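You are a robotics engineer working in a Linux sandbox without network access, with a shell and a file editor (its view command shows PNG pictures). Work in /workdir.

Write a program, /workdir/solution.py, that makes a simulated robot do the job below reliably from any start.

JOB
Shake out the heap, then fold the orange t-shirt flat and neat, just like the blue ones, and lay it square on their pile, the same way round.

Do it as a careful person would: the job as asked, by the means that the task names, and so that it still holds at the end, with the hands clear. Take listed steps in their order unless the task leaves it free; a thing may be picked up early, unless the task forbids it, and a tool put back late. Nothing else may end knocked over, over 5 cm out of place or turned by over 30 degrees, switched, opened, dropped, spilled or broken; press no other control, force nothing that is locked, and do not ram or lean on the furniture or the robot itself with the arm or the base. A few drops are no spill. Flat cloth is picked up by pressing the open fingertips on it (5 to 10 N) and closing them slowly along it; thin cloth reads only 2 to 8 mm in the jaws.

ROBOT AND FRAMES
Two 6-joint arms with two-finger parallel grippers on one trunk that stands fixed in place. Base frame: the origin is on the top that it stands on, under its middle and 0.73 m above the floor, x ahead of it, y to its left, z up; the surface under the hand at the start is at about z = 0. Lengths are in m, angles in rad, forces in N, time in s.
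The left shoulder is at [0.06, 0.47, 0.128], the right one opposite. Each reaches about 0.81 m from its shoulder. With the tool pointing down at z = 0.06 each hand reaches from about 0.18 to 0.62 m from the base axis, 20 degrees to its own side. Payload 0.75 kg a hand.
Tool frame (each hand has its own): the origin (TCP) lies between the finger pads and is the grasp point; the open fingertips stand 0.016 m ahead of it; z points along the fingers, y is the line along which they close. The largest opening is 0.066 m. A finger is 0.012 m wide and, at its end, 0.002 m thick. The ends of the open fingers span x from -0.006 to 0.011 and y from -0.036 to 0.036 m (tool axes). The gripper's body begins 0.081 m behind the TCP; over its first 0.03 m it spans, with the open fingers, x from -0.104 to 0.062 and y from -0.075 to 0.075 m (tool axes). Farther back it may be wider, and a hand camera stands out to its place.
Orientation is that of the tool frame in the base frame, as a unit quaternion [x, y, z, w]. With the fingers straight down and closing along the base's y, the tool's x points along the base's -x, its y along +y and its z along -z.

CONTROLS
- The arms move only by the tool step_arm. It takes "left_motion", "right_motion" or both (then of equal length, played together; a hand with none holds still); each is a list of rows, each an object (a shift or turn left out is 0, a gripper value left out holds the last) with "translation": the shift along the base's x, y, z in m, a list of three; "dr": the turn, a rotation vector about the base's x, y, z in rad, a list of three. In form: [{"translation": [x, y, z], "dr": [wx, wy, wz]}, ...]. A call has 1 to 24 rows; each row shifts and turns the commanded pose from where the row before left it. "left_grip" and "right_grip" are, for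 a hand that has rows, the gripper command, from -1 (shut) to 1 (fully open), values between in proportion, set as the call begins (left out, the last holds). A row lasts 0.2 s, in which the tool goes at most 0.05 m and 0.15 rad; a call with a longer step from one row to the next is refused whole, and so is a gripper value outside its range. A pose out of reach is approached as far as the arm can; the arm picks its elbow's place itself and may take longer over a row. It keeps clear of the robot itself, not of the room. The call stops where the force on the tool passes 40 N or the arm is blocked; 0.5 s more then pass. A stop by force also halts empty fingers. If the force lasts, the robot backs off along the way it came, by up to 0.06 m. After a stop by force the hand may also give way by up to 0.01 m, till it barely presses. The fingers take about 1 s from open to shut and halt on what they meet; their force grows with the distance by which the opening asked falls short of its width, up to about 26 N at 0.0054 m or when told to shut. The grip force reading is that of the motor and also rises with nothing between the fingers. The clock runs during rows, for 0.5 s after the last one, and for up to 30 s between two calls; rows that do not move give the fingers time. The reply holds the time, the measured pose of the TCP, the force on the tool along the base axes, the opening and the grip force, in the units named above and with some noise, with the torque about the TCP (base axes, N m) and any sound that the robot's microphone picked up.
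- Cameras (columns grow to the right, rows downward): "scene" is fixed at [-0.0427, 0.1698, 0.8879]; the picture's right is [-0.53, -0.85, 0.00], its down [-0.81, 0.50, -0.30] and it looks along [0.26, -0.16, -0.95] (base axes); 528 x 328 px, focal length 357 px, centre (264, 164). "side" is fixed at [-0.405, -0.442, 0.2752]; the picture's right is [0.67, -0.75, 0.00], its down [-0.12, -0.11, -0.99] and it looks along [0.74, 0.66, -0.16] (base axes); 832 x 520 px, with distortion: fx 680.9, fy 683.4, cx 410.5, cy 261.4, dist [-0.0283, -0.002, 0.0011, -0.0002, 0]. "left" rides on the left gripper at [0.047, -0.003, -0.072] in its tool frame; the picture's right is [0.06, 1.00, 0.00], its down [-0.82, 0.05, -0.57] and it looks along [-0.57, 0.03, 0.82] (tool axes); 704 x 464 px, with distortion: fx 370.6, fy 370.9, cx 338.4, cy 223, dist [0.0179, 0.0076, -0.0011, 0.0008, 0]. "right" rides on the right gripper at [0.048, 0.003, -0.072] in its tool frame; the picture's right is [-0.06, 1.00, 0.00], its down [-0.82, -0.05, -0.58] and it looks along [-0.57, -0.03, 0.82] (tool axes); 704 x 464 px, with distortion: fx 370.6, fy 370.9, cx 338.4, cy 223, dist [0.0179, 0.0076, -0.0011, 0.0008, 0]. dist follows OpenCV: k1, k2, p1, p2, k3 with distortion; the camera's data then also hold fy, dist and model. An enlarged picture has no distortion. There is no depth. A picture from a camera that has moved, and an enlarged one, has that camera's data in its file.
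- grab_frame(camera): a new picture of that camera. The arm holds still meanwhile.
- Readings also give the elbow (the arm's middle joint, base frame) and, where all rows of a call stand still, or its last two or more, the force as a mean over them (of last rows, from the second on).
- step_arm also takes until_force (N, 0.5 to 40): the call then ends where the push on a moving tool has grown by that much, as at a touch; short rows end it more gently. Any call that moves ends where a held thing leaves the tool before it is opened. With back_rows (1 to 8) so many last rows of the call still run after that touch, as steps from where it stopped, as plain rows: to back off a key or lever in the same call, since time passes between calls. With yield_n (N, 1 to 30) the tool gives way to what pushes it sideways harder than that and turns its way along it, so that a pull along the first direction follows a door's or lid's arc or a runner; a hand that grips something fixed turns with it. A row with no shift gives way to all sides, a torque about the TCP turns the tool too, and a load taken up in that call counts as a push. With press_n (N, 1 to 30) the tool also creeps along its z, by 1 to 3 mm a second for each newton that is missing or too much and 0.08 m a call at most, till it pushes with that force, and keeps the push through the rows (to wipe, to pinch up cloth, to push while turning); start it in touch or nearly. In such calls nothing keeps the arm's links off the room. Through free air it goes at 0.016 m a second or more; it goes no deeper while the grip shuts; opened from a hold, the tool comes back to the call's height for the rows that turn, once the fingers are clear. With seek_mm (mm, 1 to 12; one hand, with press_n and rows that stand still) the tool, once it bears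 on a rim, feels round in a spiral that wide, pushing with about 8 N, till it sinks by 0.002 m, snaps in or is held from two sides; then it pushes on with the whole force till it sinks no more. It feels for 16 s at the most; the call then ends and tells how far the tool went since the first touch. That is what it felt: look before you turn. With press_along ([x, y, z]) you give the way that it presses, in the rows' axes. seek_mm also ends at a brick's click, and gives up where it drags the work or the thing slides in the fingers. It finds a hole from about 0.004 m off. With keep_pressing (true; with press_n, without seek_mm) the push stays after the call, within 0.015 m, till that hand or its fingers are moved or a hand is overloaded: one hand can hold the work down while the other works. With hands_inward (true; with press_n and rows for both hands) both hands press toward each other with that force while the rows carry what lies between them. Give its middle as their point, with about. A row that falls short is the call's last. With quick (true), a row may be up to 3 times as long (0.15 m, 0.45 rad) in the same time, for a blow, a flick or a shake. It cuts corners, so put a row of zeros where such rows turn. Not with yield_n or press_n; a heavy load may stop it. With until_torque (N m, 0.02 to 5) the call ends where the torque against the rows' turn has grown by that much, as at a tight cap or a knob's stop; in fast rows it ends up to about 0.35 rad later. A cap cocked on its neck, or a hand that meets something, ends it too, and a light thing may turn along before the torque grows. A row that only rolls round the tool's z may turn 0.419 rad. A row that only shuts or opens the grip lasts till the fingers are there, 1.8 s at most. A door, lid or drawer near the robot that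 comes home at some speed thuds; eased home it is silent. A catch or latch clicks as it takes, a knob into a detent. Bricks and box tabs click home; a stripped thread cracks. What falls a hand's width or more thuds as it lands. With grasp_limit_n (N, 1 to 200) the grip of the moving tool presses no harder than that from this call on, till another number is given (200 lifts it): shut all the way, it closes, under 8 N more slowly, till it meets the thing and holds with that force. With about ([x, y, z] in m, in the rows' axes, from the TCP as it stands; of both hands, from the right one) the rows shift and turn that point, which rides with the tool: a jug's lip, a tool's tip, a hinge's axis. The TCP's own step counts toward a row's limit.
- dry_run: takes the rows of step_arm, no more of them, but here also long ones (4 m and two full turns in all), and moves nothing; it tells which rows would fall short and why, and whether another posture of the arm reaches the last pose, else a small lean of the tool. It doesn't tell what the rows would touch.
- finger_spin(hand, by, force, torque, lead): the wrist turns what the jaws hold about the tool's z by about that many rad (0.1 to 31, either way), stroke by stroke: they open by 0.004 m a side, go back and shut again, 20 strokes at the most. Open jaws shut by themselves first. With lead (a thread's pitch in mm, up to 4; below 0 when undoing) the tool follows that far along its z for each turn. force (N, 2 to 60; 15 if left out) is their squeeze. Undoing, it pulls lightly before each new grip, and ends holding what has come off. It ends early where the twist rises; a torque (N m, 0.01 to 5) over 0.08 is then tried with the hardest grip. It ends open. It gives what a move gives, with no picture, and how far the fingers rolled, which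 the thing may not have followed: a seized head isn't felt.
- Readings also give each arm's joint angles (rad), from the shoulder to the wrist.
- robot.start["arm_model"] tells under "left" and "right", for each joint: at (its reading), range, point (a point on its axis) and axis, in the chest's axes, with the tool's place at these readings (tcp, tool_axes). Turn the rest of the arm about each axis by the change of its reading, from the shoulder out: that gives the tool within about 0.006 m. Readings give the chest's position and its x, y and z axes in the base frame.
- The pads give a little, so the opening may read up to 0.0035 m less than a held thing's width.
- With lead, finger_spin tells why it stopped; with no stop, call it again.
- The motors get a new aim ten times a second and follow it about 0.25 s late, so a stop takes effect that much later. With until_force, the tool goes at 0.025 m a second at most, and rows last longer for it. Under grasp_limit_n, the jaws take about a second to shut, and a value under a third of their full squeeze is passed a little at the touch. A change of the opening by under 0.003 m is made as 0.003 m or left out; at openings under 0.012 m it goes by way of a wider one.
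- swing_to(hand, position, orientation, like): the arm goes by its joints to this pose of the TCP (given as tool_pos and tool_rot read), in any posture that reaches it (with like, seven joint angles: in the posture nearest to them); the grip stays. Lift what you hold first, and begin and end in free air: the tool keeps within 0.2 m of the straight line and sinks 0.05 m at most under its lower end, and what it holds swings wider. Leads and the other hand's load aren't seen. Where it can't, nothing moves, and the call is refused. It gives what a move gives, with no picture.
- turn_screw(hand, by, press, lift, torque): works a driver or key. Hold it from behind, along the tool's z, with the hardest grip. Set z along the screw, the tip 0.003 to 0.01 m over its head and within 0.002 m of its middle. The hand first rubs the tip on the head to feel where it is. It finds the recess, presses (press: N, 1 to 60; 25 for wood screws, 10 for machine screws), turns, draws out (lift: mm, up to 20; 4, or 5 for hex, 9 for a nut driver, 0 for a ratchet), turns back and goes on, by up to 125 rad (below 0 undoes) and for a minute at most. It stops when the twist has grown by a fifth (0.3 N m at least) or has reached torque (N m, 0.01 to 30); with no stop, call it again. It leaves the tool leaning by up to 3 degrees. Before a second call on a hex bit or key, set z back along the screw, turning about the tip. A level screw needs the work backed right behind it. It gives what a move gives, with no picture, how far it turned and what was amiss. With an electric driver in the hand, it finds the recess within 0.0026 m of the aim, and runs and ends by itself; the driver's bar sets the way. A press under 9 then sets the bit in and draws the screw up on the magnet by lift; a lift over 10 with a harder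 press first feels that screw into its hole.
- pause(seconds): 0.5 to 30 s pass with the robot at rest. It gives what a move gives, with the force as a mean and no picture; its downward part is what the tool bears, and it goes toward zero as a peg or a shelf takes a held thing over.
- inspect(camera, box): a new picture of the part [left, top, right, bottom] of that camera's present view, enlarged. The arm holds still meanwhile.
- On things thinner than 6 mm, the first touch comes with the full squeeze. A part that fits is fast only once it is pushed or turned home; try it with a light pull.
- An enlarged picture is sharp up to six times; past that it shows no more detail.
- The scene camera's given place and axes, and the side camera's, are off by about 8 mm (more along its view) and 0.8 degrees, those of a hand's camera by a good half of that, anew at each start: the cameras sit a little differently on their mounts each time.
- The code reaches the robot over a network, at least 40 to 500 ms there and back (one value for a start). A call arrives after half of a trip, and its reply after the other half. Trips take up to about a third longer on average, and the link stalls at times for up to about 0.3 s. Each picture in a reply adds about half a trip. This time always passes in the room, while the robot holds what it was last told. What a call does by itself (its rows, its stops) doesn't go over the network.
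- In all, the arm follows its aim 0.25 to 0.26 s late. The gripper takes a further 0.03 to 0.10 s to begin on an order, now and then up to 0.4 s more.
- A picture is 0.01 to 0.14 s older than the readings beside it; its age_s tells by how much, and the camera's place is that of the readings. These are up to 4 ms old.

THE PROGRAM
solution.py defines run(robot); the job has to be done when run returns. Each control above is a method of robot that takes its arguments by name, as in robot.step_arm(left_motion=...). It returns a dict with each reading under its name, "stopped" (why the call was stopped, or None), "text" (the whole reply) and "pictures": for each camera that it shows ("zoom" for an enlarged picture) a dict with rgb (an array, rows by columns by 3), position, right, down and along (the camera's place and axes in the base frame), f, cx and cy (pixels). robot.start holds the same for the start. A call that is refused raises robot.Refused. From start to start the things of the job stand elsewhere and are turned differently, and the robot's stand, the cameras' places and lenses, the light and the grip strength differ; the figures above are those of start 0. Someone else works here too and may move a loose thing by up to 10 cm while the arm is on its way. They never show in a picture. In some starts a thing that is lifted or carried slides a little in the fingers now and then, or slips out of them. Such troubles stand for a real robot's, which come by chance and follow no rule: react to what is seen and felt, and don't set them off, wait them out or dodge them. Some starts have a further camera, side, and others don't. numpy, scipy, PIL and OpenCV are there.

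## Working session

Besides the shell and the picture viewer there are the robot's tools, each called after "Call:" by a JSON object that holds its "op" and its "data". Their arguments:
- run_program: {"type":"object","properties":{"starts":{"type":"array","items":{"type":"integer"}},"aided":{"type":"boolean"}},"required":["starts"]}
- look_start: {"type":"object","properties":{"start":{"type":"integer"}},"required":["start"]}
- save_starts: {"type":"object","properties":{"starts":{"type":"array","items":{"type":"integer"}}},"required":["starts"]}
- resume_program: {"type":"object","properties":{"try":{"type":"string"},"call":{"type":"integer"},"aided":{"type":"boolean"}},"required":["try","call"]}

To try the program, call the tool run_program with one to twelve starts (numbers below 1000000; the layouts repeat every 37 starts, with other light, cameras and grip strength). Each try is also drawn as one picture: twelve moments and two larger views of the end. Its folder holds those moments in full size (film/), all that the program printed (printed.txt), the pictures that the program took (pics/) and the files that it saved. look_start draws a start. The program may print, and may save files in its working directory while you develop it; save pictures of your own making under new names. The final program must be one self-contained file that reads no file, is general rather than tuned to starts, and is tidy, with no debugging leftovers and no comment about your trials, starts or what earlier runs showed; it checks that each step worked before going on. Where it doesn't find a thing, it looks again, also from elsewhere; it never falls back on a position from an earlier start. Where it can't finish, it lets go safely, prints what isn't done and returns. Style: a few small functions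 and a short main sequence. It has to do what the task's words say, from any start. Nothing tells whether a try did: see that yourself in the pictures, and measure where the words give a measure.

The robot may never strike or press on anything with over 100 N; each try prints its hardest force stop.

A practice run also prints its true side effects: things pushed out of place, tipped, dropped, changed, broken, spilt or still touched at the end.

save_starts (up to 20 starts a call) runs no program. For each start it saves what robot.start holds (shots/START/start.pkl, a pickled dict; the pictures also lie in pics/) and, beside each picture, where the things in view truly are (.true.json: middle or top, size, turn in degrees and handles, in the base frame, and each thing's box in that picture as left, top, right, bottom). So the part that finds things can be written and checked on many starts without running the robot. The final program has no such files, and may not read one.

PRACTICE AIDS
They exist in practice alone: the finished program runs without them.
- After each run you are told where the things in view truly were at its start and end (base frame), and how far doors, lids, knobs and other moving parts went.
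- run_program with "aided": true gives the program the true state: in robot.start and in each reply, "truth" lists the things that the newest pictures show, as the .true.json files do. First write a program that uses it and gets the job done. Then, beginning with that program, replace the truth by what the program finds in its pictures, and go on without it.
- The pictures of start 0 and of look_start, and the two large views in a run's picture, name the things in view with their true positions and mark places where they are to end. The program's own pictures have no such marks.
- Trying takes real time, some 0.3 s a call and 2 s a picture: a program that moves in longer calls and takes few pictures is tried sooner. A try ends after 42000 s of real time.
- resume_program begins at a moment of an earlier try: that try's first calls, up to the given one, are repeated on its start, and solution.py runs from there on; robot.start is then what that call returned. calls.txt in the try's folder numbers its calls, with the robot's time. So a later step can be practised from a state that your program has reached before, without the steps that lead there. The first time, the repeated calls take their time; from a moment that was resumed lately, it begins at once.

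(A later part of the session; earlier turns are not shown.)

View /workdir/pics/m0.png

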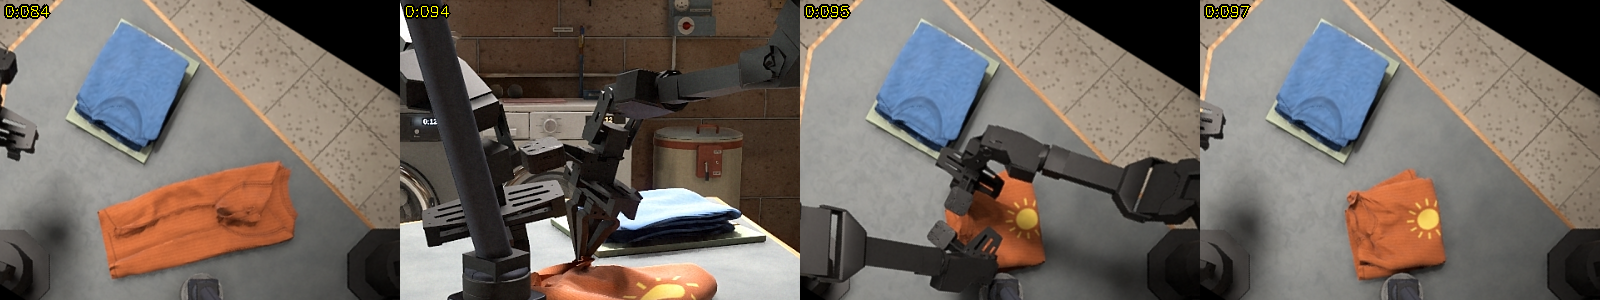

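```bash
cd /workdir; wc -l dev/job.py; sed -n 1,420p dev/job.py
```

```text
721 dev/job.py
"""Shake out the orange t-shirt, fold it like the blue ones and lay it on their pile."""
from collections import namedtuple
from contextlib import suppress

import cv2
import numpy as np
from numpy.linalg import norm
from scipy import ndimage
from scipy.spatial.transform import Rotation

HANDS = ("left", "right")
OTHER = {"left": "right", "right": "left"}
SIDE = {"left": 1.0, "right": -1.0}
SHOULDER = {h: np.array([0.06, 0.47 * SIDE[h], 0.128]) for h in HANDS}
LIMB, WRIST_REACH, WRIST_BEND, WRIST_ROLL, HAND_LENGTH, TIP, FULL_GAP = 0.303, 0.57, (0.18, 2.0), 2.8, 0.216, 0.016, 0.066

# Pictures are resampled onto this map of the table.
CELL = 0.002
GRID = np.stack(np.meshgrid(np.arange(0.9, -0.2, -CELL), np.arange(0.6, -0.5, -CELL), indexing="ij"), -1)

# The flat shirt, as (across, toward the hem) from its middle.
HALF_WIDTH, PILE_TOP, RUN_UP = 0.102, 0.053, 0.34
HALF = np.array([(0.03, -0.222), (0.058, -0.236), (0.16, -0.191), (0.268, -0.128), (0.215, -0.031),
                 (0.173, -0.041), (0.173, 0.236)])
OUTLINE = np.vstack([HALF, HALF[::-1] * (-1, 1)])
HOLDS = np.array([(0.16, 0.22), (0.246, -0.122)])  # hem corner, sleeve tip


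class Setback(Exception):
    """A step did not work out."""


def note(*a): pass


def require(condition, complaint):
    if not condition:
        raise Setback(complaint)


# ---------------------------------------------------------------- geometry

def at(xy, z):
    return np.array([xy[0], xy[1], z])


def direction(v):
    return np.arctan2(v[1], v[0])


def heading(angle):
    return np.stack([np.cos(angle), np.sin(angle)], -1)


def turned(points, angle):
    return points[..., :1] * heading(angle) + points[..., 1:] * heading(angle + np.pi / 2)


def reach(hand, xy):
    return norm(xy - SHOULDER[hand][:2], axis=-1)


def along(polygon, step):
    return np.vstack([np.linspace(p, q, 1 + int(norm(q - p) / step), endpoint=False)
                      for p, q in zip(polygon, np.roll(polygon, -1, 0))])


class Site(namedtuple("Site", "middle angle hem_hand")):
    """A shirt lying crosswise before the robot, its hem toward one hand."""

    def point(self, away, toward_hem):
        return self.middle + turned(np.array([away, toward_hem * SIDE[self.hem_hand]]), self.angle)

    def local(self, xy):
        return turned(xy - self.middle, -self.angle) * (1, SIDE[self.hem_hand])

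    def distance(self):
        return np.sum(self.middle * heading(self.angle), -1)

    def yaw(self, hand):
        return self.angle - SIDE[hand] * np.pi / 2

    def holds(self):
        return zip((self.hem_hand, OTHER[self.hem_hand]), HOLDS)


# ---------------------------------------------------------------- pictures

def cells(points):
    return np.rint((GRID[0, 0] - points) / CELL).astype(np.int32)


def sample(field, points):
    i = np.clip(cells(points), 0, np.array(field.shape) - 1)
    return field[i[..., 0], i[..., 1]]


def filled(polygon):
    return cv2.fillPoly(np.zeros(GRID.shape[:2], np.uint8), [cells(polygon)[:, ::-1].copy()], 1) > 0


def depth_in(mask):
    """Distance from the mask's edge, positive inside."""
    inside, outside = (cv2.distanceTransform(m.astype(np.uint8), cv2.DIST_L2, 5).clip(0.5, 999) for m in (mask, ~mask))
    return (inside - outside) * CELL


def grown(mask, by):
    return depth_in(mask) > -by


def largest(mask):
    labels, count = ndimage.label(ndimage.binary_opening(mask, iterations=2))
    return ndimage.binary_fill_holes(labels == 1 + np.argmax(np.bincount(labels.ravel(), minlength=2)[1:]))


def further_in(mask, xy, by):
    points = GRID[mask]
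    distances = norm(points - xy, axis=1)
    return xy + by * heading(direction(points[distances < distances.min() + 0.05].mean(0) - xy))


def project(pic, points):
    d = points - pic["position"]
    depth = np.maximum(d @ pic["along"], 1e-3)
    x, y = d @ pic["right"] / depth, d @ pic["down"] / depth
    k1, k2 = pic.get("dist", (0, 0))[:2]
    r = np.minimum(x * x + y * y, 4)
    k = 1 + r * (k1 + r * k2)
    return np.stack([pic["cx"] + pic["f"] * x * k, pic["cy"] + pic.get("fy", pic["f"]) * y * k], -1)


def top_view(pic, z=0.005, rows=None):
    """The picture (or its first rows) as a map of the plane at height z; black where it shows nothing."""
    uv = project(pic, np.dstack([GRID, np.full(GRID.shape[:2], z)])).astype(np.float32) - 0.5
    return cv2.remap(np.maximum(pic["rgb"][:rows], 1), uv[..., 0], uv[..., 1], cv2.INTER_LINEAR)


def channels(view):
    return cv2.GaussianBlur(view.astype(np.float32), (0, 0), 0.7).transpose(2, 0, 1)


def orange(view):
    r, g, b = channels(view)
    return (r > 0.98 * g) & (r > 1.7 * b) & (r > 35)


def shows_print(view, cloth):
    r, g, b = channels(view)
    return np.sum((g > 0.72 * r) & (g > 1.5 * b) & grown(cloth, -0.01)) * CELL ** 2 > 2e-4


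def free_table(view, cloth):
    """The plain surface that the cloth lies on."""
    log = np.log(view.astype(np.float32) + 12)
    slope = np.max([ndimage.gaussian_gradient_magnitude(log[..., c], 1.5) for c in range(3)], 0)
    plain = ((slope < 0.03) | grown(cloth, 0.022)) & view.any(2)
    labels, _ = ndimage.label(ndimage.binary_opening(plain, iterations=4))
    return grown(grown(labels == np.bincount(labels[cloth]).argmax(), 0.012), -0.006)


# ---------------------------------------------------------------- the shirt's outline
# A fit is (x, y, turn, fold normal, fold distance): the flat shirt, folded over along at most one line.

MAP_MIDDLE = GRID.mean((0, 1))
PATTERN = depth_in(filled(OUTLINE + MAP_MIDDLE))
RIM = along(OUTLINE, 0.03)


def past_fold(fit, q):
    normal = heading(fit[..., 3:4])
    return q[..., :1] * normal[..., :1] + q[..., 1:] * normal[..., 1:] - fit[..., None, 4:], normal


def placed(fit, q):
    d, normal = past_fold(fit, q)
    return turned(q - 2 * np.maximum(d, 0) * normal, fit[..., 2:3]) + fit[..., None, :2]


def fit_depth(fit, points):
    q = turned(points - fit[..., None, :2], -fit[..., 2:3])
    d, normal = past_fold(fit, q)
    layers = sample(PATTERN, q + MAP_MIDDLE), sample(PATTERN, q - 2 * d * normal + MAP_MIDDLE)
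    return np.minimum(-d[..., 0], np.maximum(*layers))


def search(cost, seeds, spread, breadth=300, rounds=50):
    """Minimise cost by shrinking random steps from the best of the seeds."""
    rng, costs = np.random.default_rng(0), cost(seeds)
    for keep, scale in zip(np.geomspace(breadth, 6, rounds).astype(int), np.geomspace(1, 0.05, rounds)):
        seeds, costs = seeds[np.argsort(costs)[:keep]], np.sort(costs)[:keep]
        trials = seeds + rng.normal(size=(max(3, breadth // keep), *seeds.shape)) * spread * scale
        trials, costs = np.vstack([seeds[None], trials]), np.vstack([costs, cost(trials)])
        seeds, costs = trials[costs.argmin(0), np.arange(len(seeds))], costs.min(0)
    return seeds[costs.argmin()], costs.min()


def misfit(*distances):
    return sum(np.log1p((d / 0.008) ** 2).mean(-1) for d in distances)


def edge_points(mask, hidden):
    edge = GRID[mask & ~ndimage.binary_erosion(mask) & ~grown(hidden & ~mask, 0.006)]
    require(len(edge) > 50, "too little of the cloth's edge is in view")
    return np.random.default_rng(0).permutation(edge)[:130]


def fit_shirt(cloth, hidden, site=None, fold=1.0):
    """The best fit to the cloth's silhouette; given a site, that of a shirt lying about there, its near side folded at fold."""
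    edge, outside = edge_points(cloth, hidden), np.maximum(-depth_in(cloth | hidden), 0)

    def cost(fit):
        return misfit(fit_depth(fit, edge), sample(outside, placed(fit, RIM)))
    if site:
        flip = np.pi * (site.hem_hand == "right")
        guess = [*site.middle, site.angle + flip, np.pi - flip, fold]
        return search(cost, np.tile(guess, (60, 1)), [0.02, 0.02, 0.08, 0.06, 0.012], 60)
    seeds = np.random.default_rng(0).uniform([-0.04, -0.04, 0, 0, 0], [0.04, 0.04, 2 * np.pi, 2 * np.pi, 0.55], (9000, 5))
    seeds[:, 4] **= 2
    seeds[:, :2] += GRID[cloth].mean(0) - placed(seeds, 0.75 * RIM).mean(1)
    return search(cost, seeds, [0.02, 0.02, 0.15, 0.2, 0.025], 600)


def site_of(fit):
    return Site(fit[:2], np.arctan(np.tan(fit[2])), "left" if np.cos(fit[2]) > 0 else "right")


# ---------------------------------------------------------------- the table

class Table:
    """What the scene camera shows of the table, with the hands out of the way."""

    def __init__(self, robot, offset):
        self.robot, self.offset = robot, offset
        view = self.view()
        heap = largest(orange(view) & (GRID[..., 0] > -0.03))
        require(heap.sum() * CELL ** 2 > 0.004, "the orange shirt is not in view")
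        self.clutter = grown(orange(view) & ~grown(heap, 0.016), 0.004)
        self.seen = depth_in(view.any(2))
        self.free = free_table(view, heap)
        self.room = np.min([depth_in(self.free | (self.seen < 0.012)), norm(GRID, axis=2) - 0.05,
                            *(reach(h, GRID) - 0.11 for h in HANDS)], 0)
        self.shaking_site = self.best_site(self.lacks_to_shake, "left")
        self.sites = {h: self.best_site(self.lacks_to_fold, h) for h in HANDS}

    def view(self):
        return top_view(self.robot.grab_frame(camera="scene")["pictures"]["scene"])

    def look(self):
        view = self.view()
        cloth = largest(orange(view) & ~self.clutter)
        require(cloth.sum() * CELL ** 2 > 0.003, "the orange shirt is not in view")
        return cloth, view

    def best_site(self, lacks, hem_hand):
        def cost(p):
            return np.sum(np.maximum(list(lacks(Site(p[..., :2], p[..., 2], hem_hand))), 0) ** 2, 0) + 1e-3 * p[..., 2] ** 2
        seeds = np.random.default_rng(0).uniform([0.1, -0.2, -0.8], [0.4, 0.2, 0.8], (2000, 3))
        p, c = search(cost, seeds, [0.01, 0.01, 0.05], 40, 20)
        note("site", hem_hand, p.round(3), round(c * 1000, 1))
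        return Site(p[:2], p[2], hem_hand)

    def cramped(self, site, outline, ends):
        """By how much a shirt laid at the site lacks room or view, and the hands that lay it lack room or reach."""
        for q in outline:
            yield from (0.3 * (0.03 - sample(field, site.point(*q))) for field in (self.room, self.seen))
        for hand, (a, b) in ends:
            end = site.point(a, b)
            yield from (4 * (0.2 - reach(hand, end)), 4 * (0.15 - norm(end, axis=-1)), 0.4 * (0.05 - end[..., 0]),
                        0.5 * (reach(hand, site.point(RUN_UP, b)) - 0.66))

    def lacks_to_shake(self, site):
        yield from self.cramped(site, along(np.array([(-0.13, -0.27), (0.19, -0.1), (0.19, 0.1), (-0.13, 0.27)]), 0.06),
                                [("left", (-0.11, 0.24)), ("right", (-0.11, -0.24))])
        yield from (9 * (0.18 - site.distance()), 0.2 * (site.distance() - 0.22))
        for hand in HANDS:
            sleeve = site.point(0.18, -0.03 * SIDE[hand])
            yield from (2 * (0.04 - sample(self.room, sleeve)), 2 * (reach(hand, sleeve) - 0.66))

    def lacks_to_fold(self, site):
        yield from self.cramped(site, RIM[RIM[:, 0] > -0.18][::2], [(h, (0.02 - a, b)) for h, (a, b) in site.holds()])
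        yield from (0.02 - sample(self.room, site.point(a, b)) for a in (-0.11, 0.11) for b in np.linspace(-0.23, 0.23, 14))
        for hand, q in site.holds():
            yield from (4 * (0.035 - sample(self.room, site.point(*q))), reach(hand, site.point(*q)) - 0.56)
        yield from (3 * (reach(site.hem_hand, site.point(0, -0.19)) - 0.69), 3 * (reach("left", site.middle) - 0.55),
                    9 * (0.2 - site.distance()))

    def hold_near(self, cloth, hand, xy, depth=0.013):
        """The spot just inside the cloth's edge that the hand can pinch nearest to xy, and how far off it is."""
        points = GRID[cloth]
        misses = norm(points - xy, axis=1) + 2 * abs(depth_in(cloth)[cloth] - depth) + ~self.can_pinch(hand, points)
        return points[misses.argmin()], misses.min()

    def can_pinch(self, hand, xy):
        return (sample(self.room, xy) > 0.005) & (abs(reach(hand, xy + self.offset[hand]) - 0.445) < 0.275) & (norm(xy, axis=-1) > 0.11)


# ---------------------------------------------------------------- the arms
# A pose is (x, y, z, yaw, tilt x, tilt y): the fingertips' place, the heading across which they close,
# and the way and angle by which the fingers lean from straight down.

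def tilted(tilt):
    return Rotation.from_rotvec(tilt @ np.array([(0, -1, 0), (1, 0, 0)]))


def fingers(tilt):
    return tilted(tilt).apply([0, 0, -1])


def moved(pose, by):
    return pose + np.pad(by, (0, 6 - len(by)))


def within_reach(arm, yaw, tilt):
    """The yaw and tilt nearest to those asked with which the fingertips get to arm from the shoulder."""
    leans, outward = np.linspace(-1, 2, 301), heading(direction(arm))
    tilts = np.multiply(tilt, np.clip((0.77 - norm(arm)) / 0.05, 0, 1)) + leans[:, None] * outward
    wrists = arm - HAND_LENGTH * fingers(tilts)
    span = norm(wrists, axis=1)
    slopes = np.arccos(wrists[:, 2] / span) + np.arccos(np.minimum(span / (2 * LIMB), 1))
    bends = np.pi - tilts @ outward - slopes
    i = np.argmin(np.maximum(span - WRIST_REACH, 0) + abs(bends - np.clip(bends, *WRIST_BEND)) + 0.055 * abs(leans))
    _, elbow_axis, forearm = Rotation.from_euler("ZY", [direction(wrists[i]), slopes[i]]).as_matrix().T
    wrist_axis = tilted(-tilts[i]).apply(np.cross(forearm, fingers(tilts[i])) + 0.1 * elbow_axis)
    unrolled = direction([wrist_axis[1], -wrist_axis[0]])
    return unrolled if yaw is None else np.clip(yaw, unrolled - WRIST_ROLL, unrolled + WRIST_ROLL), *tilts[i]


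def steps_between(start, end, count):
    """The TCP's shifts and turns along the way from one pose to another."""
    poses = np.linspace(start, end, count + 1)
    turns = tilted(poses[:, 4:]) * Rotation.from_rotvec(poses[:, 3:4] * (0, 0, 1))
    return np.diff(poses[:, :3] - TIP * fingers(poses[:, 4:]), axis=0), (turns[1:] * turns[:-1].inv()).as_rotvec()


class Arms:
    """Both arms, moved by the places of their fingertips."""

    def __init__(self, robot):
        self.robot, self.now = robot, robot.start
        self.aim = {h: self.measured(h) for h in HANDS}
        self.offset = {h: np.zeros(2) for h in HANDS}  # from the scene camera's map to each hand's own

    def measured(self, hand):
        turn, joints = Rotation.from_quat(self.now[hand + "_tool_rot"]), self.now[hand + "_joint angles"]
        ahead = turn.apply([0, 0, 1])
        tilt = np.arctan2(norm(ahead[:2]), -ahead[2]) * heading(direction(ahead))
        yaw = np.unwrap([SIDE[hand] * (joints[-1] - joints[0]), direction((tilted(-tilt) * turn).apply([-1, 0, 0]))])[1]
        return np.array([*self.now[hand + "_tool_pos"] + TIP * ahead, yaw, *tilt])

    def tip(self, hand):
        return self.measured(hand)[:3] - at(self.offset[hand], 0)

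    def holds(self, hand, least=0.0004):
        return least < self.now[hand + "_finger_gap"] < 0.025

    def pose(self, hand, xy, z, yaw=None, tilt=(0, 0)):
        tip = at(xy + self.offset[hand], z)
        return np.array([*tip, *within_reach(tip - SHOULDER[hand], yaw, tilt)])

    def withdrawn(self, hand, by):
        return moved(self.aim[hand], -by * fingers(self.aim[hand][4:]))

    def shifted(self, hand, by):
        x, y, z, yaw, *tilt = moved(self.aim[hand], by)
        return self.pose(hand, (x, y) - self.offset[hand], z, yaw, tilt)

    def parked(self, hand):
        return self.pose(hand, (0.29, 0.42 * SIDE[hand]), 0.18)

    def call(self, rows, ends, gap, **options):
        grips = {} if gap is None else {h + "_grip": 2 * gap / FULL_GAP - 1 for h in rows}
        self.now = self.robot.step_arm(**{h + "_motion": r for h, r in rows.items()}, **grips, **options)
        for h, end in ends.items():
            pose = self.measured(h)
            sag = 0.01 if rows[h][-1]["translation"][2] < -0.01 else 0.05  # friction holds a rising arm low
            lag = np.clip(end - pose, (-0.01, -0.01, -0.01, -0.1, -0.1, -0.1), (0.01, 0.01, sag, 0.1, 0.1, 0.1))
            if "press_n" in options:
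                lag[2] = -0.006
            self.aim[h] = pose if self.now["stopped"] else pose + lag
        require(not self.now["stopped"], self.now["stopped"])
        require(all(norm((ends[h] - self.aim[h])[:2]) < 0.03 for h in ends), "an arm fell short of its aim")

    def go(self, paths, gap=None, step=0.049, **options):
        """Lead each hand through its list of poses, the hands keeping time with each other."""
        rows, poses = {h: [] for h in paths}, {h: [self.aim[h]] for h in paths}
        for i in range(max(map(len, paths.values()))):
            legs = {h: (poses[h][-1], path[min(i, len(path) - 1)]) for h, path in paths.items()}
            longest = 8 * norm([steps_between(*leg, 8) for leg in legs.values()], axis=3).max((0, 2))
            count = 1 + int(max(longest / (step, max(0.145, 3 * step))))
            for h, leg in legs.items():
                rows[h] += [{"translation": d.tolist(), "dr": w.tolist()} for d, w in zip(*steps_between(*leg, count))]
                poses[h] += list(np.linspace(*leg, count + 1)[1:])
        if step > 0.05:
            options["quick"] = True
        for i in range(0, max(map(len, rows.values())), 24):
            self.call({h: rows[h][i:i + 24] for h in paths}, {h: poses[h][:i + 25][-1] for h in paths}, gap, **options)

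    def carry(self, paths, **options):
        self.go(paths, **options)
        require(all(map(self.holds, paths)), "the cloth slipped from the fingers")

    def let_go(self, hands=HANDS, gap=0.035, brush=None):
        """Open the fingers and draw them back, or on by the shift brush to wipe the held edge flat; then park."""
        paths = {}
        for h in hands:
            back = -fingers(self.aim[h][4:])
            clear = 0.04 * back if brush is None else at(brush, 0.008)
            paths[h] = [self.shifted(h, by) for by in (0.001 * back, 0.002 * back, clear / 2, clear, clear + 0.01 * back + (0, 0, 0.06))] + [self.parked(h)]
        self.go(paths, gap, 0.09)

    def sight(self, hand, xy, cloth, radius=0.09):
        """Match the hand camera's view of the cloth near xy with the map, and so correct that hand's offset."""
        pic = self.robot.grab_frame(camera=hand)["pictures"][hand]
        above_fingers = int(project(pic, self.measured(hand)[:3])[1] - 0.11 * pic["f"])
        found = orange(top_view(pic))
        known = (found | grown(top_view(pic, rows=above_fingers).any(2), -0.003)) & (norm(GRID - xy - self.offset[hand], axis=2) < radius)
        require(found[known].sum() > 30, "the cloth is not where it was seen")
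        steps = np.arange(-0.04, 0.041, CELL)
        shifts = np.stack(np.meshgrid(steps, steps), -1).reshape(-1, 2)
```

```bash
cd /workdir; sed -n 420,900p dev/job.py
```

```text
        shifts = np.stack(np.meshgrid(steps, steps), -1).reshape(-1, 2)
        wrong = (sample(cloth, GRID[known][::3] - shifts[:, None]) != found[known][::3]).mean(1)
        best = np.argmin(wrong + 30 * np.sum((shifts - self.offset[hand]) ** 2, 1))
        note("sight", hand, xy.round(3), shifts[best].round(3), round(wrong[best], 3))
        require(wrong[best] < 0.2, "the cloth is not where it was seen")
        self.offset[hand] = shifts[best]

    def over(self, hand, spot, z, back=0.0):
        xy, yaw, *tilt = spot
        pose = self.pose(hand, xy, z, yaw if reach(hand, xy) < 0.59 else None, *tilt)
        return moved(pose, -back * fingers(pose[4:]))

    def hover(self, spots, gap, z=0.0):
        self.go({h: [self.over(h, s, z + up, 0.05) for up in (0.07, 0.025)] for h, s in spots.items()}, gap, 0.07)

    def pinch(self, spots, z=0.0):
        """Press the open fingertips on each hand's (place, yaw, tilt) and close them; True if all hold cloth."""
        press = dict(press_n=5, press_along=[0, 0, -1])
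        for slack in (0.0, 0.01):
            low = {h: z + slack + np.interp(reach(h, s[0]), (0.55, 0.72), (0.006, 0.022)) for h, s in spots.items()}
            with suppress(Setback):
                self.go({h: [self.over(h, s, low[h] + up) for up in [0.03] + 7 * [0]] for h, s in spots.items()}, **press)
                break
        for _ in range(2):
            with suppress(Setback):
                self.go({h: [self.withdrawn(h, 0.0004 * i) for i in range(1, 6)] for h in spots}, 0, **press)
                break
        return all(map(self.holds, spots))

    def take(self, spots, cloth, gap=0.036, least=0.0004):
        """Pinch the cloth at each hand's spot, again where the jaws hold less than least."""
        for _ in range(3):
            self.hover(spots, gap)
            for h, (xy, *_) in spots.items():
                self.sight(h, xy, cloth)
            self.pinch(spots)
            spots = {h: (further_in(cloth, xy, 0.004), *rest) for h, (xy, *rest) in spots.items() if not self.holds(h, least)}
            if not spots:
                return True
            self.go({h: [self.withdrawn(h, by) for by in (0.005, 0.012)] for h in spots}, gap)
        return False


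# ---------------------------------------------------------------- spreading

def far_tip(table, cloth, hand, origin):
    """A spot just inside that end of the cloth which is farthest from origin."""
    points = GRID[cloth]
    points = points[table.can_pinch(hand, points)]
    require(len(points), "the shirt is out of reach")
    return further_in(cloth, points[norm(points - origin, axis=1).argmax()], 0.016)


def trail(arms, hand, x, length):
    """Let the shirt hang from one hand and draw it out on the table toward that hand's side."""
    y = min(length - 0.33, 0.06)
    way = (-0.08, 0.3), (y, length + 0.03), (y - 0.05, length - 0.05), (-0.2, 0.15), (0.2 - length if length < 0.5 else -0.33, 0.13)
    arms.carry({hand: [arms.pose(hand, (x + 0.04 * (y < -0.3), -y * SIDE[hand]), z) for y, z in way]}, step=0.07)


def take_far_tip(arms, table, hand, origin):
    for _ in range(3):
        cloth, _ = table.look()
        spot = far_tip(table, cloth, hand, origin)
        note("tip", spot)
        require(norm(spot - arms.tip(OTHER[hand])[:2]) > 0.25, "the shirt hangs bunched up")
        if arms.take({hand: (spot, None)}, cloth, 0.04):
            return
        arms.let_go([hand])
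    raise Setback("the end of the shirt could not be picked up")


def lean_back(xy):
    """A tilt that keeps the wrist out in front while the fingertips come close to the robot."""
    return np.clip((xy[0] - 0.1) / HAND_LENGTH, -0.45, 0), 0


def shake_and_lay(arms, ends, far_end, angle):
    """Shake the shirt and draw it onto the table against the heading angle, from far_end to the hands' ends."""
    away = heading(angle)
    drops = {h: (far_end - ends[h]) @ away for h in HANDS}

    def hanging(h, ahead, above):
        return at(ends[h] + (drops[h] + ahead) * away, drops[h] + above)

    def lead(way, step):
        arms.carry({h: [arms.pose(h, p[:2], p[2], angle - SIDE[h] * np.pi / 2, lean_back(p)) for p in way(h)] for h in HANDS}, step=step)
    run_up = max(a for a in np.arange(-0.2, 0.11, 0.01) if a == -0.2 or all(norm(hanging(h, a, 0.04) - SHOULDER[h]) < 0.75 for h in HANDS))
    lead(lambda h: [hanging(h, run_up - 0.16, 0.06)], 0.07)
    lead(lambda h: [hanging(h, run_up - 0.09 - 0.08 * (i % 2), 0.09 - 0.05 * (i % 2)) for i in range(5)], 0.13)
    lead(lambda h: [hanging(h, run_up, 0.04), hanging(h, run_up, 0.02), at(ends[h] + 0.05 * away, 0.06), at(ends[h], 0.03)], 0.049)


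def put_down(arms):
    middle = (arms.tip("left") + arms.tip("right")) / 2
    arms.go({h: [moved(arms.aim[h], at(0.05 * (middle - arms.tip(h)), -0.018))] for h in HANDS})
    arms.let_go()


def shake_out(arms, table, cloth):
    """Go hand over hand to two far ends of the shirt, shake it between them and lay it down."""
    site = table.shaking_site
    x = np.clip(site.middle[0] - 0.02, 0.17, 0.21)
    spot = GRID.reshape(-1, 2)[np.argmax(depth_in(cloth) * table.can_pinch("right", GRID))]
    heights = (0.05, 0) if cloth.sum() * CELL ** 2 < 0.04 else (0, 0)
    for z in heights:
        arms.hover({"right": (spot, None)}, 0.04, z)
        if arms.pinch({"right": (spot, None)}, z):
            break
    require(arms.holds("right"), "the heap could not be picked up")
    trail(arms, "right", x, 0.38)
    arms.let_go(["right"])
    take_far_tip(arms, table, "right", (x, -0.4))
    trail(arms, "right", x, 0.53)
    take_far_tip(arms, table, "left", (x, -0.4))
    apart = arms.tip("right") - arms.tip("left")
    span = min(0.52, norm(apart[:2]) + 0.45 * apart[2])
    note("span", round(span, 3))
    shake_and_lay(arms, {h: site.point(-0.11, SIDE[h] * span / 2) for h in HANDS}, site.point(0.24, 0), site.angle)
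    put_down(arms)


def open_side(table, cloth, fit, sides=(1, -1)):
    """Spots for both hands, first the hem corner and then the sleeve tip of the side that lies most open, or None."""
    depth, choices = depth_in(cloth), []
    for holds in (HOLDS * (s, 1) for s in sides):
        d, normal = past_fold(fit, holds)
        doubled = np.sum(abs(d[:, 0]) * (sample(PATTERN, holds - 2 * d * normal + MAP_MIDDLE) > -0.01))
        buried = sum(abs(sample(depth, placed(fit, RIM[norm(RIM - q, axis=1) < 0.06]))).mean() for q in holds)
        for hands in (HANDS, HANDS[::-1]):
            spots, misses = zip(*(table.hold_near(cloth, h, p) for h, p in zip(hands, placed(fit, holds))))
            flaw = doubled + buried + sum(misses) + 0.3 * max(0, max(map(reach, hands, spots)) - 0.55)
            note("side", hands[0], np.round([doubled, buried, flaw], 3), np.round(spots, 3).tolist())
            if flaw < 0.2 and norm(spots[0] - spots[1]) > 0.26:
                choices.append((flaw, {h: (p, direction(q - p)) for h, p, q in zip(hands, spots, spots[::-1])}))
    return min(choices, key=lambda c: c[0])[1] if choices else None


def take_side(arms, table, site=None, fold=1.0):
    """Pinch the hem corner and sleeve of one side (given a site, the far one). Returns the hem's hand and the fit."""
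    for _ in range(3):
        cloth, _ = table.look()
        if cloth.sum() * CELL ** 2 < 0.07:
            break
        fit, cost = fit_shirt(cloth, ~table.free, site, fold)
        note("fit", fit.round(3).tolist(), round(cost, 2), "area", round(cloth.sum() * CELL ** 2, 3))
        cloth = cloth | (fit_depth(fit, GRID) > 0) & (table.seen < 0.006)
        spots = open_side(table, cloth, fit, [SIDE[site.hem_hand]] if site else (1, -1))
        if cost > 1.7 or not spots:
            break
        if arms.take(spots, cloth):
            return next(iter(spots)), fit
        arms.let_go()
    return None, None


def lay_sideways(arms, table, site):
    """Lay the shirt, held by one side, at the site. Returns where it lies, and whether flat on its front."""
    holds = np.array([site.point(0.02 - a, b) for a, b in HOLDS])
    squeeze = min(1, (norm(arms.tip("left") - arms.tip("right")) + 0.005) / norm(holds[0] - holds[1]))
    ends = {h: holds.mean(0) + squeeze * (p - holds.mean(0)) for (h, _), p in zip(site.holds(), holds)}
    for slant in (0.13, 0.25):
        shake_and_lay(arms, ends, site.point(0.265, -0.128), site.angle - slant * SIDE[site.hem_hand])
        cloth, view = table.look()
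        hidden = ~table.free | (view.max(2) < 0.6 * np.median(view[table.free & ~cloth]))
        fit, cost = fit_shirt(cloth, grown(hidden, 0.006) | (site.local(GRID)[..., 0] < -0.1), site)
        short = -sample(depth_in(cloth | grown(hidden, 0.006)), placed(fit, RIM[(RIM[:, 0] > -0.08) & (RIM[:, 0] < 0.2)])).min()
        note("laid", fit.round(3).tolist(), round(cost, 2), "short", round(short, 3), "print", shows_print(view, cloth), "squeeze", squeeze)
        if shows_print(view, cloth) or cost > 1.3:
            return site_of(fit) if cost < 1.7 else None, False
        if short < 0.022:
            return site_of(fit), True
    return site_of(fit), False


def spread_face_down(arms, table):
    """Get the shirt flat on its front, its near side still in the hands."""
    site = None
    for _ in range(7):
        hem_hand, _ = take_side(arms, table, site)
        if not hem_hand:
            site = shake_out(arms, table, table.look()[0])
            continue
        site, ready = lay_sideways(arms, table, table.sites[hem_hand])
        if ready:
            return site
        put_down(arms)
    raise Setback("the shirt would not lie flat")


# ---------------------------------------------------------------- folding

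def fold_side(arms, site, sign, line):
    """Turn the held side of the shirt (the far one if sign is 1) over, at the distance line from its middle."""
    paths = {}
    for (h, (held, _)), taken_up in zip(site.holds(), (0, 0.025)):
        a, b = site.local(arms.tip(h)[:2])
        start, end = abs(a), 2 * line - held + taken_up
        note("flap", h, np.round([a, b, line, end], 3))
        paths[h] = []
        for t in np.linspace(0, np.pi, 6)[1:]:
            xy = site.point(sign * np.interp(np.cos(t), (-1, 1), (end, start)), b)
            tilt = sign * max(0.19 * t, sign * lean_back(xy)[0]) * heading(site.angle)
            paths[h].append(arms.pose(h, xy, 0.016 + 0.6 * (held - line) * np.sin(t), site.yaw(h), tilt))
    arms.carry(paths, step=0.045)
    arms.let_go()


def fold_sides(arms, table, site):
    fold_side(arms, site, -1, HALF_WIDTH)
    hem_hand, fit = take_side(arms, table, site, HALF_WIDTH)
    require(hem_hand, "the far side of the shirt could not be picked up")
    site = site_of(fit)
    fold_side(arms, site, 1, HALF_WIDTH + 0.6 * (HALF_WIDTH - fit[4]))
    return site


def corner(cloth, site, side, end, inside=(0, 0)):
    """The spot, in the site's axes, that lies so far inside one side and one end of the cloth."""
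    a, b = (site.local(GRID[cloth]) * (side, end)).T
    edge = np.percentile(a[abs(np.percentile(b, 97) - 0.03 - b) < 0.015], 98) + 0.004
    return (np.array([edge, np.percentile(b[abs(edge - 0.025 - a) < 0.01], 99.5) + 0.002]) - inside) * (side, end)


def corner_grip(hand, across, turn, tilt=0.35):
    """Yaw and tilt of a hand on an edge that runs along across from the right hand; turn grows to pi as the cloth turns over."""
    return across - np.pi / 2 - SIDE[hand] * turn, -SIDE[hand] * tilt * heading(across)


def fold_in_half(arms, table, site):
    """Lift the shoulders, which draws the hem toward the middle, and lay them on the hem."""
    near, far = site.hem_hand, OTHER[site.hem_hand]
    cloth, _ = table.look()
    across, sides = site.angle + np.pi * (near == "left"), {near: -1, far: 1}
    spots = {h: (site.point(*corner(cloth, site, side, -1, (0.014, 0.016))), *corner_grip(h, across, 2.0, 0.2)) for h, side in sides.items()}
    require(arms.take(spots, cloth, 0.04), "the shoulders could not be picked up")
    paths = {}
    for h, side in sides.items():
        start, end = site.local(arms.tip(h)[:2]), corner(cloth, site, side, 1, (0.016, 0.125 + 0.028))
        end[0] = start[0]
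        note("shoulder", h, start, end)
        paths[h] = [arms.pose(h, site.point(*start + (end - start) * part), z, *corner_grip(h, across, turn, 0.25))
                    for part, z, turn in ((0.02, 0.06, 1.7), (0.02, 0.22, 1.6), (0.3, 0.18, 1.4), (0.72, 0.125, 1.1), (1, 0.025, 0.9))]
    arms.carry(paths, step=0.04)
    look(arms)
    arms.let_go(brush=site.point(0, 0.035) - site.middle)
    return site._replace(middle=site.point(0, -0.125))


def take_sides(arms, table, site):
    """Pinch all layers at both sides, just below the shoulders; returns the heading from the right hand to the left."""
    cloth, _ = table.look()
    sides = {h: -SIDE[h] * -SIDE[site.hem_hand] for h in HANDS}
    across = site.angle + np.pi * (site.hem_hand == "right")
    spots = {h: (site.point(*corner(cloth, site, side, 1, (0.011, 0.045))), *side_grip(h, across, 0.1)) for h, side in sides.items()}
    require(arms.take(spots, cloth, 0.046, 0.004), "the folded shirt could not be picked up")
    return across


def side_grip(hand, across, lean):
    return across - SIDE[hand] * np.pi / 2, -SIDE[hand] * lean * heading(across)


def lay_on_pile(arms, table, site, pile):
    """Lift the shirt by its sides and draw it onto the pile, the fold first."""
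    across = take_sides(arms, table, site)
    look(arms)
    span = norm(arms.tip("left") - arms.tip("right")) - 0.008
    note("span", span)

    def lead(way, **options):
        arms.carry({h: [arms.pose(h, (x, y) + SIDE[h] * span / 2 * heading(angle), z, *side_grip(h, angle, lean if h == "right" else 0.2))
                        for x, y, z, angle, lean in way] for h in HANDS}, **options)
    held = (arms.tip("left") + arms.tip("right"))[:2] / 2
    lifted = [*held + site.point(0.03, -0.14) - site.middle, 0.25, across, 0.3]
    over = [*pile.point(0, 0.14), 0.29, pile.angle, 0.9]
    lead([[*held, 0.06, across, 0.1], *np.linspace(lifted, over, 5)])
    look(arms)
    lead([[*pile.point(0, b), PILE_TOP + z, pile.angle, 0.9] for b, z in ((0.14, 0.19), (0.04, 0.11), (-0.062, 0.022))], step=0.035)
    look(arms)
    arms.let_go(gap=0.025)


FARTHEST = 0.81


def look(arms): pass


def main(robot):
    arms = Arms(robot)
    arms.go({h: [arms.pose(h, (0.3, 0.52 * SIDE[h]), 0.24)] for h in HANDS})
    table = Table(robot, arms.offset)
    for _ in range(2):
        try:
            site = fold_sides(arms, table, spread_face_down(arms, table))
            fold_in_half(arms, table, site)
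            table.look()
            return
        except Setback as e:
            note("SETBACK", e)
            arms.let_go()
```

View /workdir/start0/pics/000_side.png

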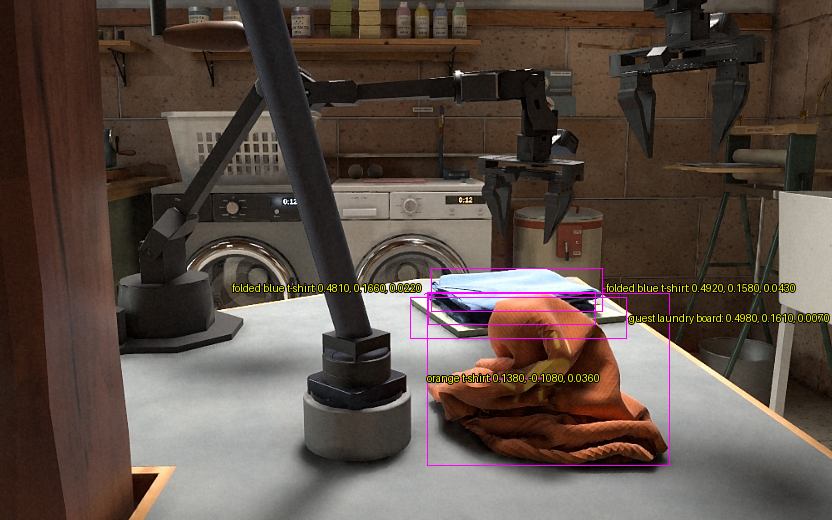

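View /workdir/start0/pics/000_scene.png

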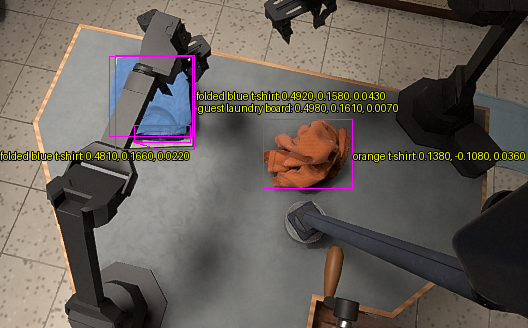

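```bash
cd /workdir; ls; ls runs | tr '\n' ' '; ls dev; cat solution.py; cat dev/spy.py dev/resume.py dev/tr.py dev/seq.py dev/lg
```

```text
dev
pics
runs
shots
solution.py
start0
003_start22 004_start22 005_start0 005_start12 005_start16 005_start26 005_start3 005_start5 006_start12 006_start15 006_start22 006_start3 006_start6 006_start9 007_start0 007_start12 007_start15 007_start19 007_start22 007_start24 007_start3 007_start31 007_start4 007_start5 007_start6 007_start9 008_start0 008_start12 008_start15 008_start19 008_start22 008_start24 008_start3 008_start4 008_start6 008_start9 009_start0 010_start0 011_start0 012_start0 013_start0 014_start0 015_start0 016_start0 017_start0 018_start0 019_start22 020_start0 021_start0 022_start0 023_start0 024_start0 025_start0 026_start0 027_start0 028_start0 __pycache__
brief.py
core.py
ed.py
fake.py
fits.py
job.py
job_v1_foldhang.py
job_v2_openhang.py
job_v3.py
job_v4_foldside.py
job_v5_open2.py
job_v6_pins.py
lg
piles.json
resume.py
seq.py
shape.py
spy.py
strip.py
tr.py
viz.py
import sys; sys.path.insert(0,'/workdir/dev')
from job import *
import job
from resume import resumed
def f(robot,arms,table):
    arms.offset.update({'left':np.array([-0.02,-0.016]),'right':np.array([-0.018,-0.012])})
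    site=Site(np.array([0.199,0.014]),0.226,'left')
    job.look=lambda a:[robot.grab_frame(camera=c) for c in("side","scene")]
    site=fold_in_half(arms,table,site)
    lay_on_pile(arms,table,site,Site(np.array([0.492+0.016,0.158+0.008]),np.radians(62),'right'))
    job.look(arms)
run=resumed(f,'008_start0')
"""Development wrapper: logs each call to log.txt instead of printing."""
import time, json, numpy as np
class Spy:
    def __init__(s, robot, limit=1e9):
        s.limit=limit
        s.r=robot; s.start=robot.start; s.Refused=robot.Refused; s.f=open('log.txt','w',buffering=1); s.n=0; s.t0=time.time(); s.truth=None; s.last=robot.start
        s.see(robot.start)
    def see(s,r):
        for t in r.get('truth') or []:
            if 'orange' in t['name']:
                s.truth=t; s.note('   TRUTH',json.dumps({k:t[k] for k in t if k not in('name','box')}))
    def note(s,*a): print(*a,file=s.f)
    def __getattr__(s,name):
        fn=getattr(s.r,name)
        def w(**k):
            if s.last['time_s']-s.start['time_s']>s.limit and name=='step_arm': raise TimeoutError
            r=fn(**k); s.n+=1
            d={a:(len(b) if a.endswith('motion') else (round(b,2) if isinstance(b,float) else b)) for a,b in k.items() if a!='press_along'}
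            m=f"{s.n} {name} {' '.join(f'{a}={b}' for a,b in d.items())} w={time.time()-s.t0:.0f}".replace('_motion','')
            if 'left_tool_pos' in r:
                s.last=r; m+=f" t={r['time_s']}"
                for h in ('left','right'):
                    if h+'_motion' in k: m+=f" {h[0].upper()}{r[h+'_tool_pos']} F{r[h+'_ft_force']} q={r[h+'_joint angles'][6]:.1f} n={r[h+'_gripper_force']:.0f} g={r[h+'_finger_gap']}"
                x=[l for l in r['text'].split('\n') if not l.startswith(('left_','right_','chest','time_s','stops so')) and 'joints allow' not in l]
                if x: m+=' !! '+' | '.join(x)[:260]
            s.note(m); s.see(r); return r
        return w
import glob, traceback, viz, job
from spy import Spy
def resumed(fn, run):
    def go(robot):
        robot=Spy(robot); job.note=robot.note
        try:
            view=job.Table.view; job.Table.view=lambda s: job.top_view(viz.load(f'/workdir/runs/{run}/pics/002_scene.png'))
            arms=job.Arms(robot); table=job.Table(robot,arms.offset); job.Table.view=view
            fn(robot,arms,table)
        except Exception: robot.note('EXC',traceback.format_exc()[-500:]); print('EXC')
    return go
"""tr.py RUN: truth key points in the pile's axes (a across, b toward fold end, z), cm"""
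import sys,json,re; sys.path.insert(0,'/workdir/dev')
from job import *
P=json.load(open('/workdir/dev/piles.json'))
for r in sys.argv[1:]:
    x,y,yaw=P[str(int(r.split('start')[1])%37)]; pile=Site(np.array([x,y]),yaw,'right'); print(r); last=None
    f=lambda p:'(%5.1f %5.1f %4.1f)'%(*100*pile.local(np.array(p[:2])),100*p[2])
    for l in open(f'/workdir/runs/{r}/log.txt'):
        if 'TRUTH' in l:
            t=json.loads(l.split('TRUTH')[1]); c=t['own_corners']; e=t['neck']
            s='  hem '+f(c[0])+f(c[1])+' slv '+f(c[2])+f(c[3])+' neck '+f(e)+' top %.3f'%t.get('top_z',0)
            if norm(pile.local(np.array(e[:2])))<0.25 and (last is None or norm(np.array(c)-last)>0.006): print(s); last=np.array(c)
"""seq.py RUN cams [width cols first last]: pictures in order; scene as map, side cropped"""
import sys; sys.path.insert(0,'/workdir/dev')
from viz import *
a=sys.argv+[None]*5; W=int(a[3] or 400); cols=int(a[4] or 4)
ims=[];L=[]
for r in sorted(sum([glob.glob('/workdir/runs/'+g) for g in a[1].split(',')],[])):
  for f in sorted(f for c in a[2].split(',') for f in glob.glob(f'{r}/pics/*_{c}.png'))[int(a[5] or 0):(int(a[6]) if a[6] else None)]:
    if 'scene' in f: im=top(load(f),z=0.03,x=(0.72,0.0),y=(0.5,-0.46))
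    elif 'side' in f: im=cv2.imread(f)[80:380,260:660]
    else: im=cv2.imread(f)
    ims.append(im);L.append(r.split('start')[1]+':'+os.path.basename(f)[:3])
sheet(ims,cols,'/workdir/pics/m0.png',size=(W,W*3//4),labels=L)
grep -v -e TRUTH -e ^site -e grab_frame -e ^side /workdir/runs/$1/log.txt | sed -E 's/ (left|right)(_grip)?=[-0-9.]+//g; s/step_arm//; s/quick=True//; s/ w=[0-9]+//; s/np.float64//g; s/(\.[0-9]{3})[0-9]{2,}/\1/g; s/, /,/g' | cut -c1-${2:-260}
```

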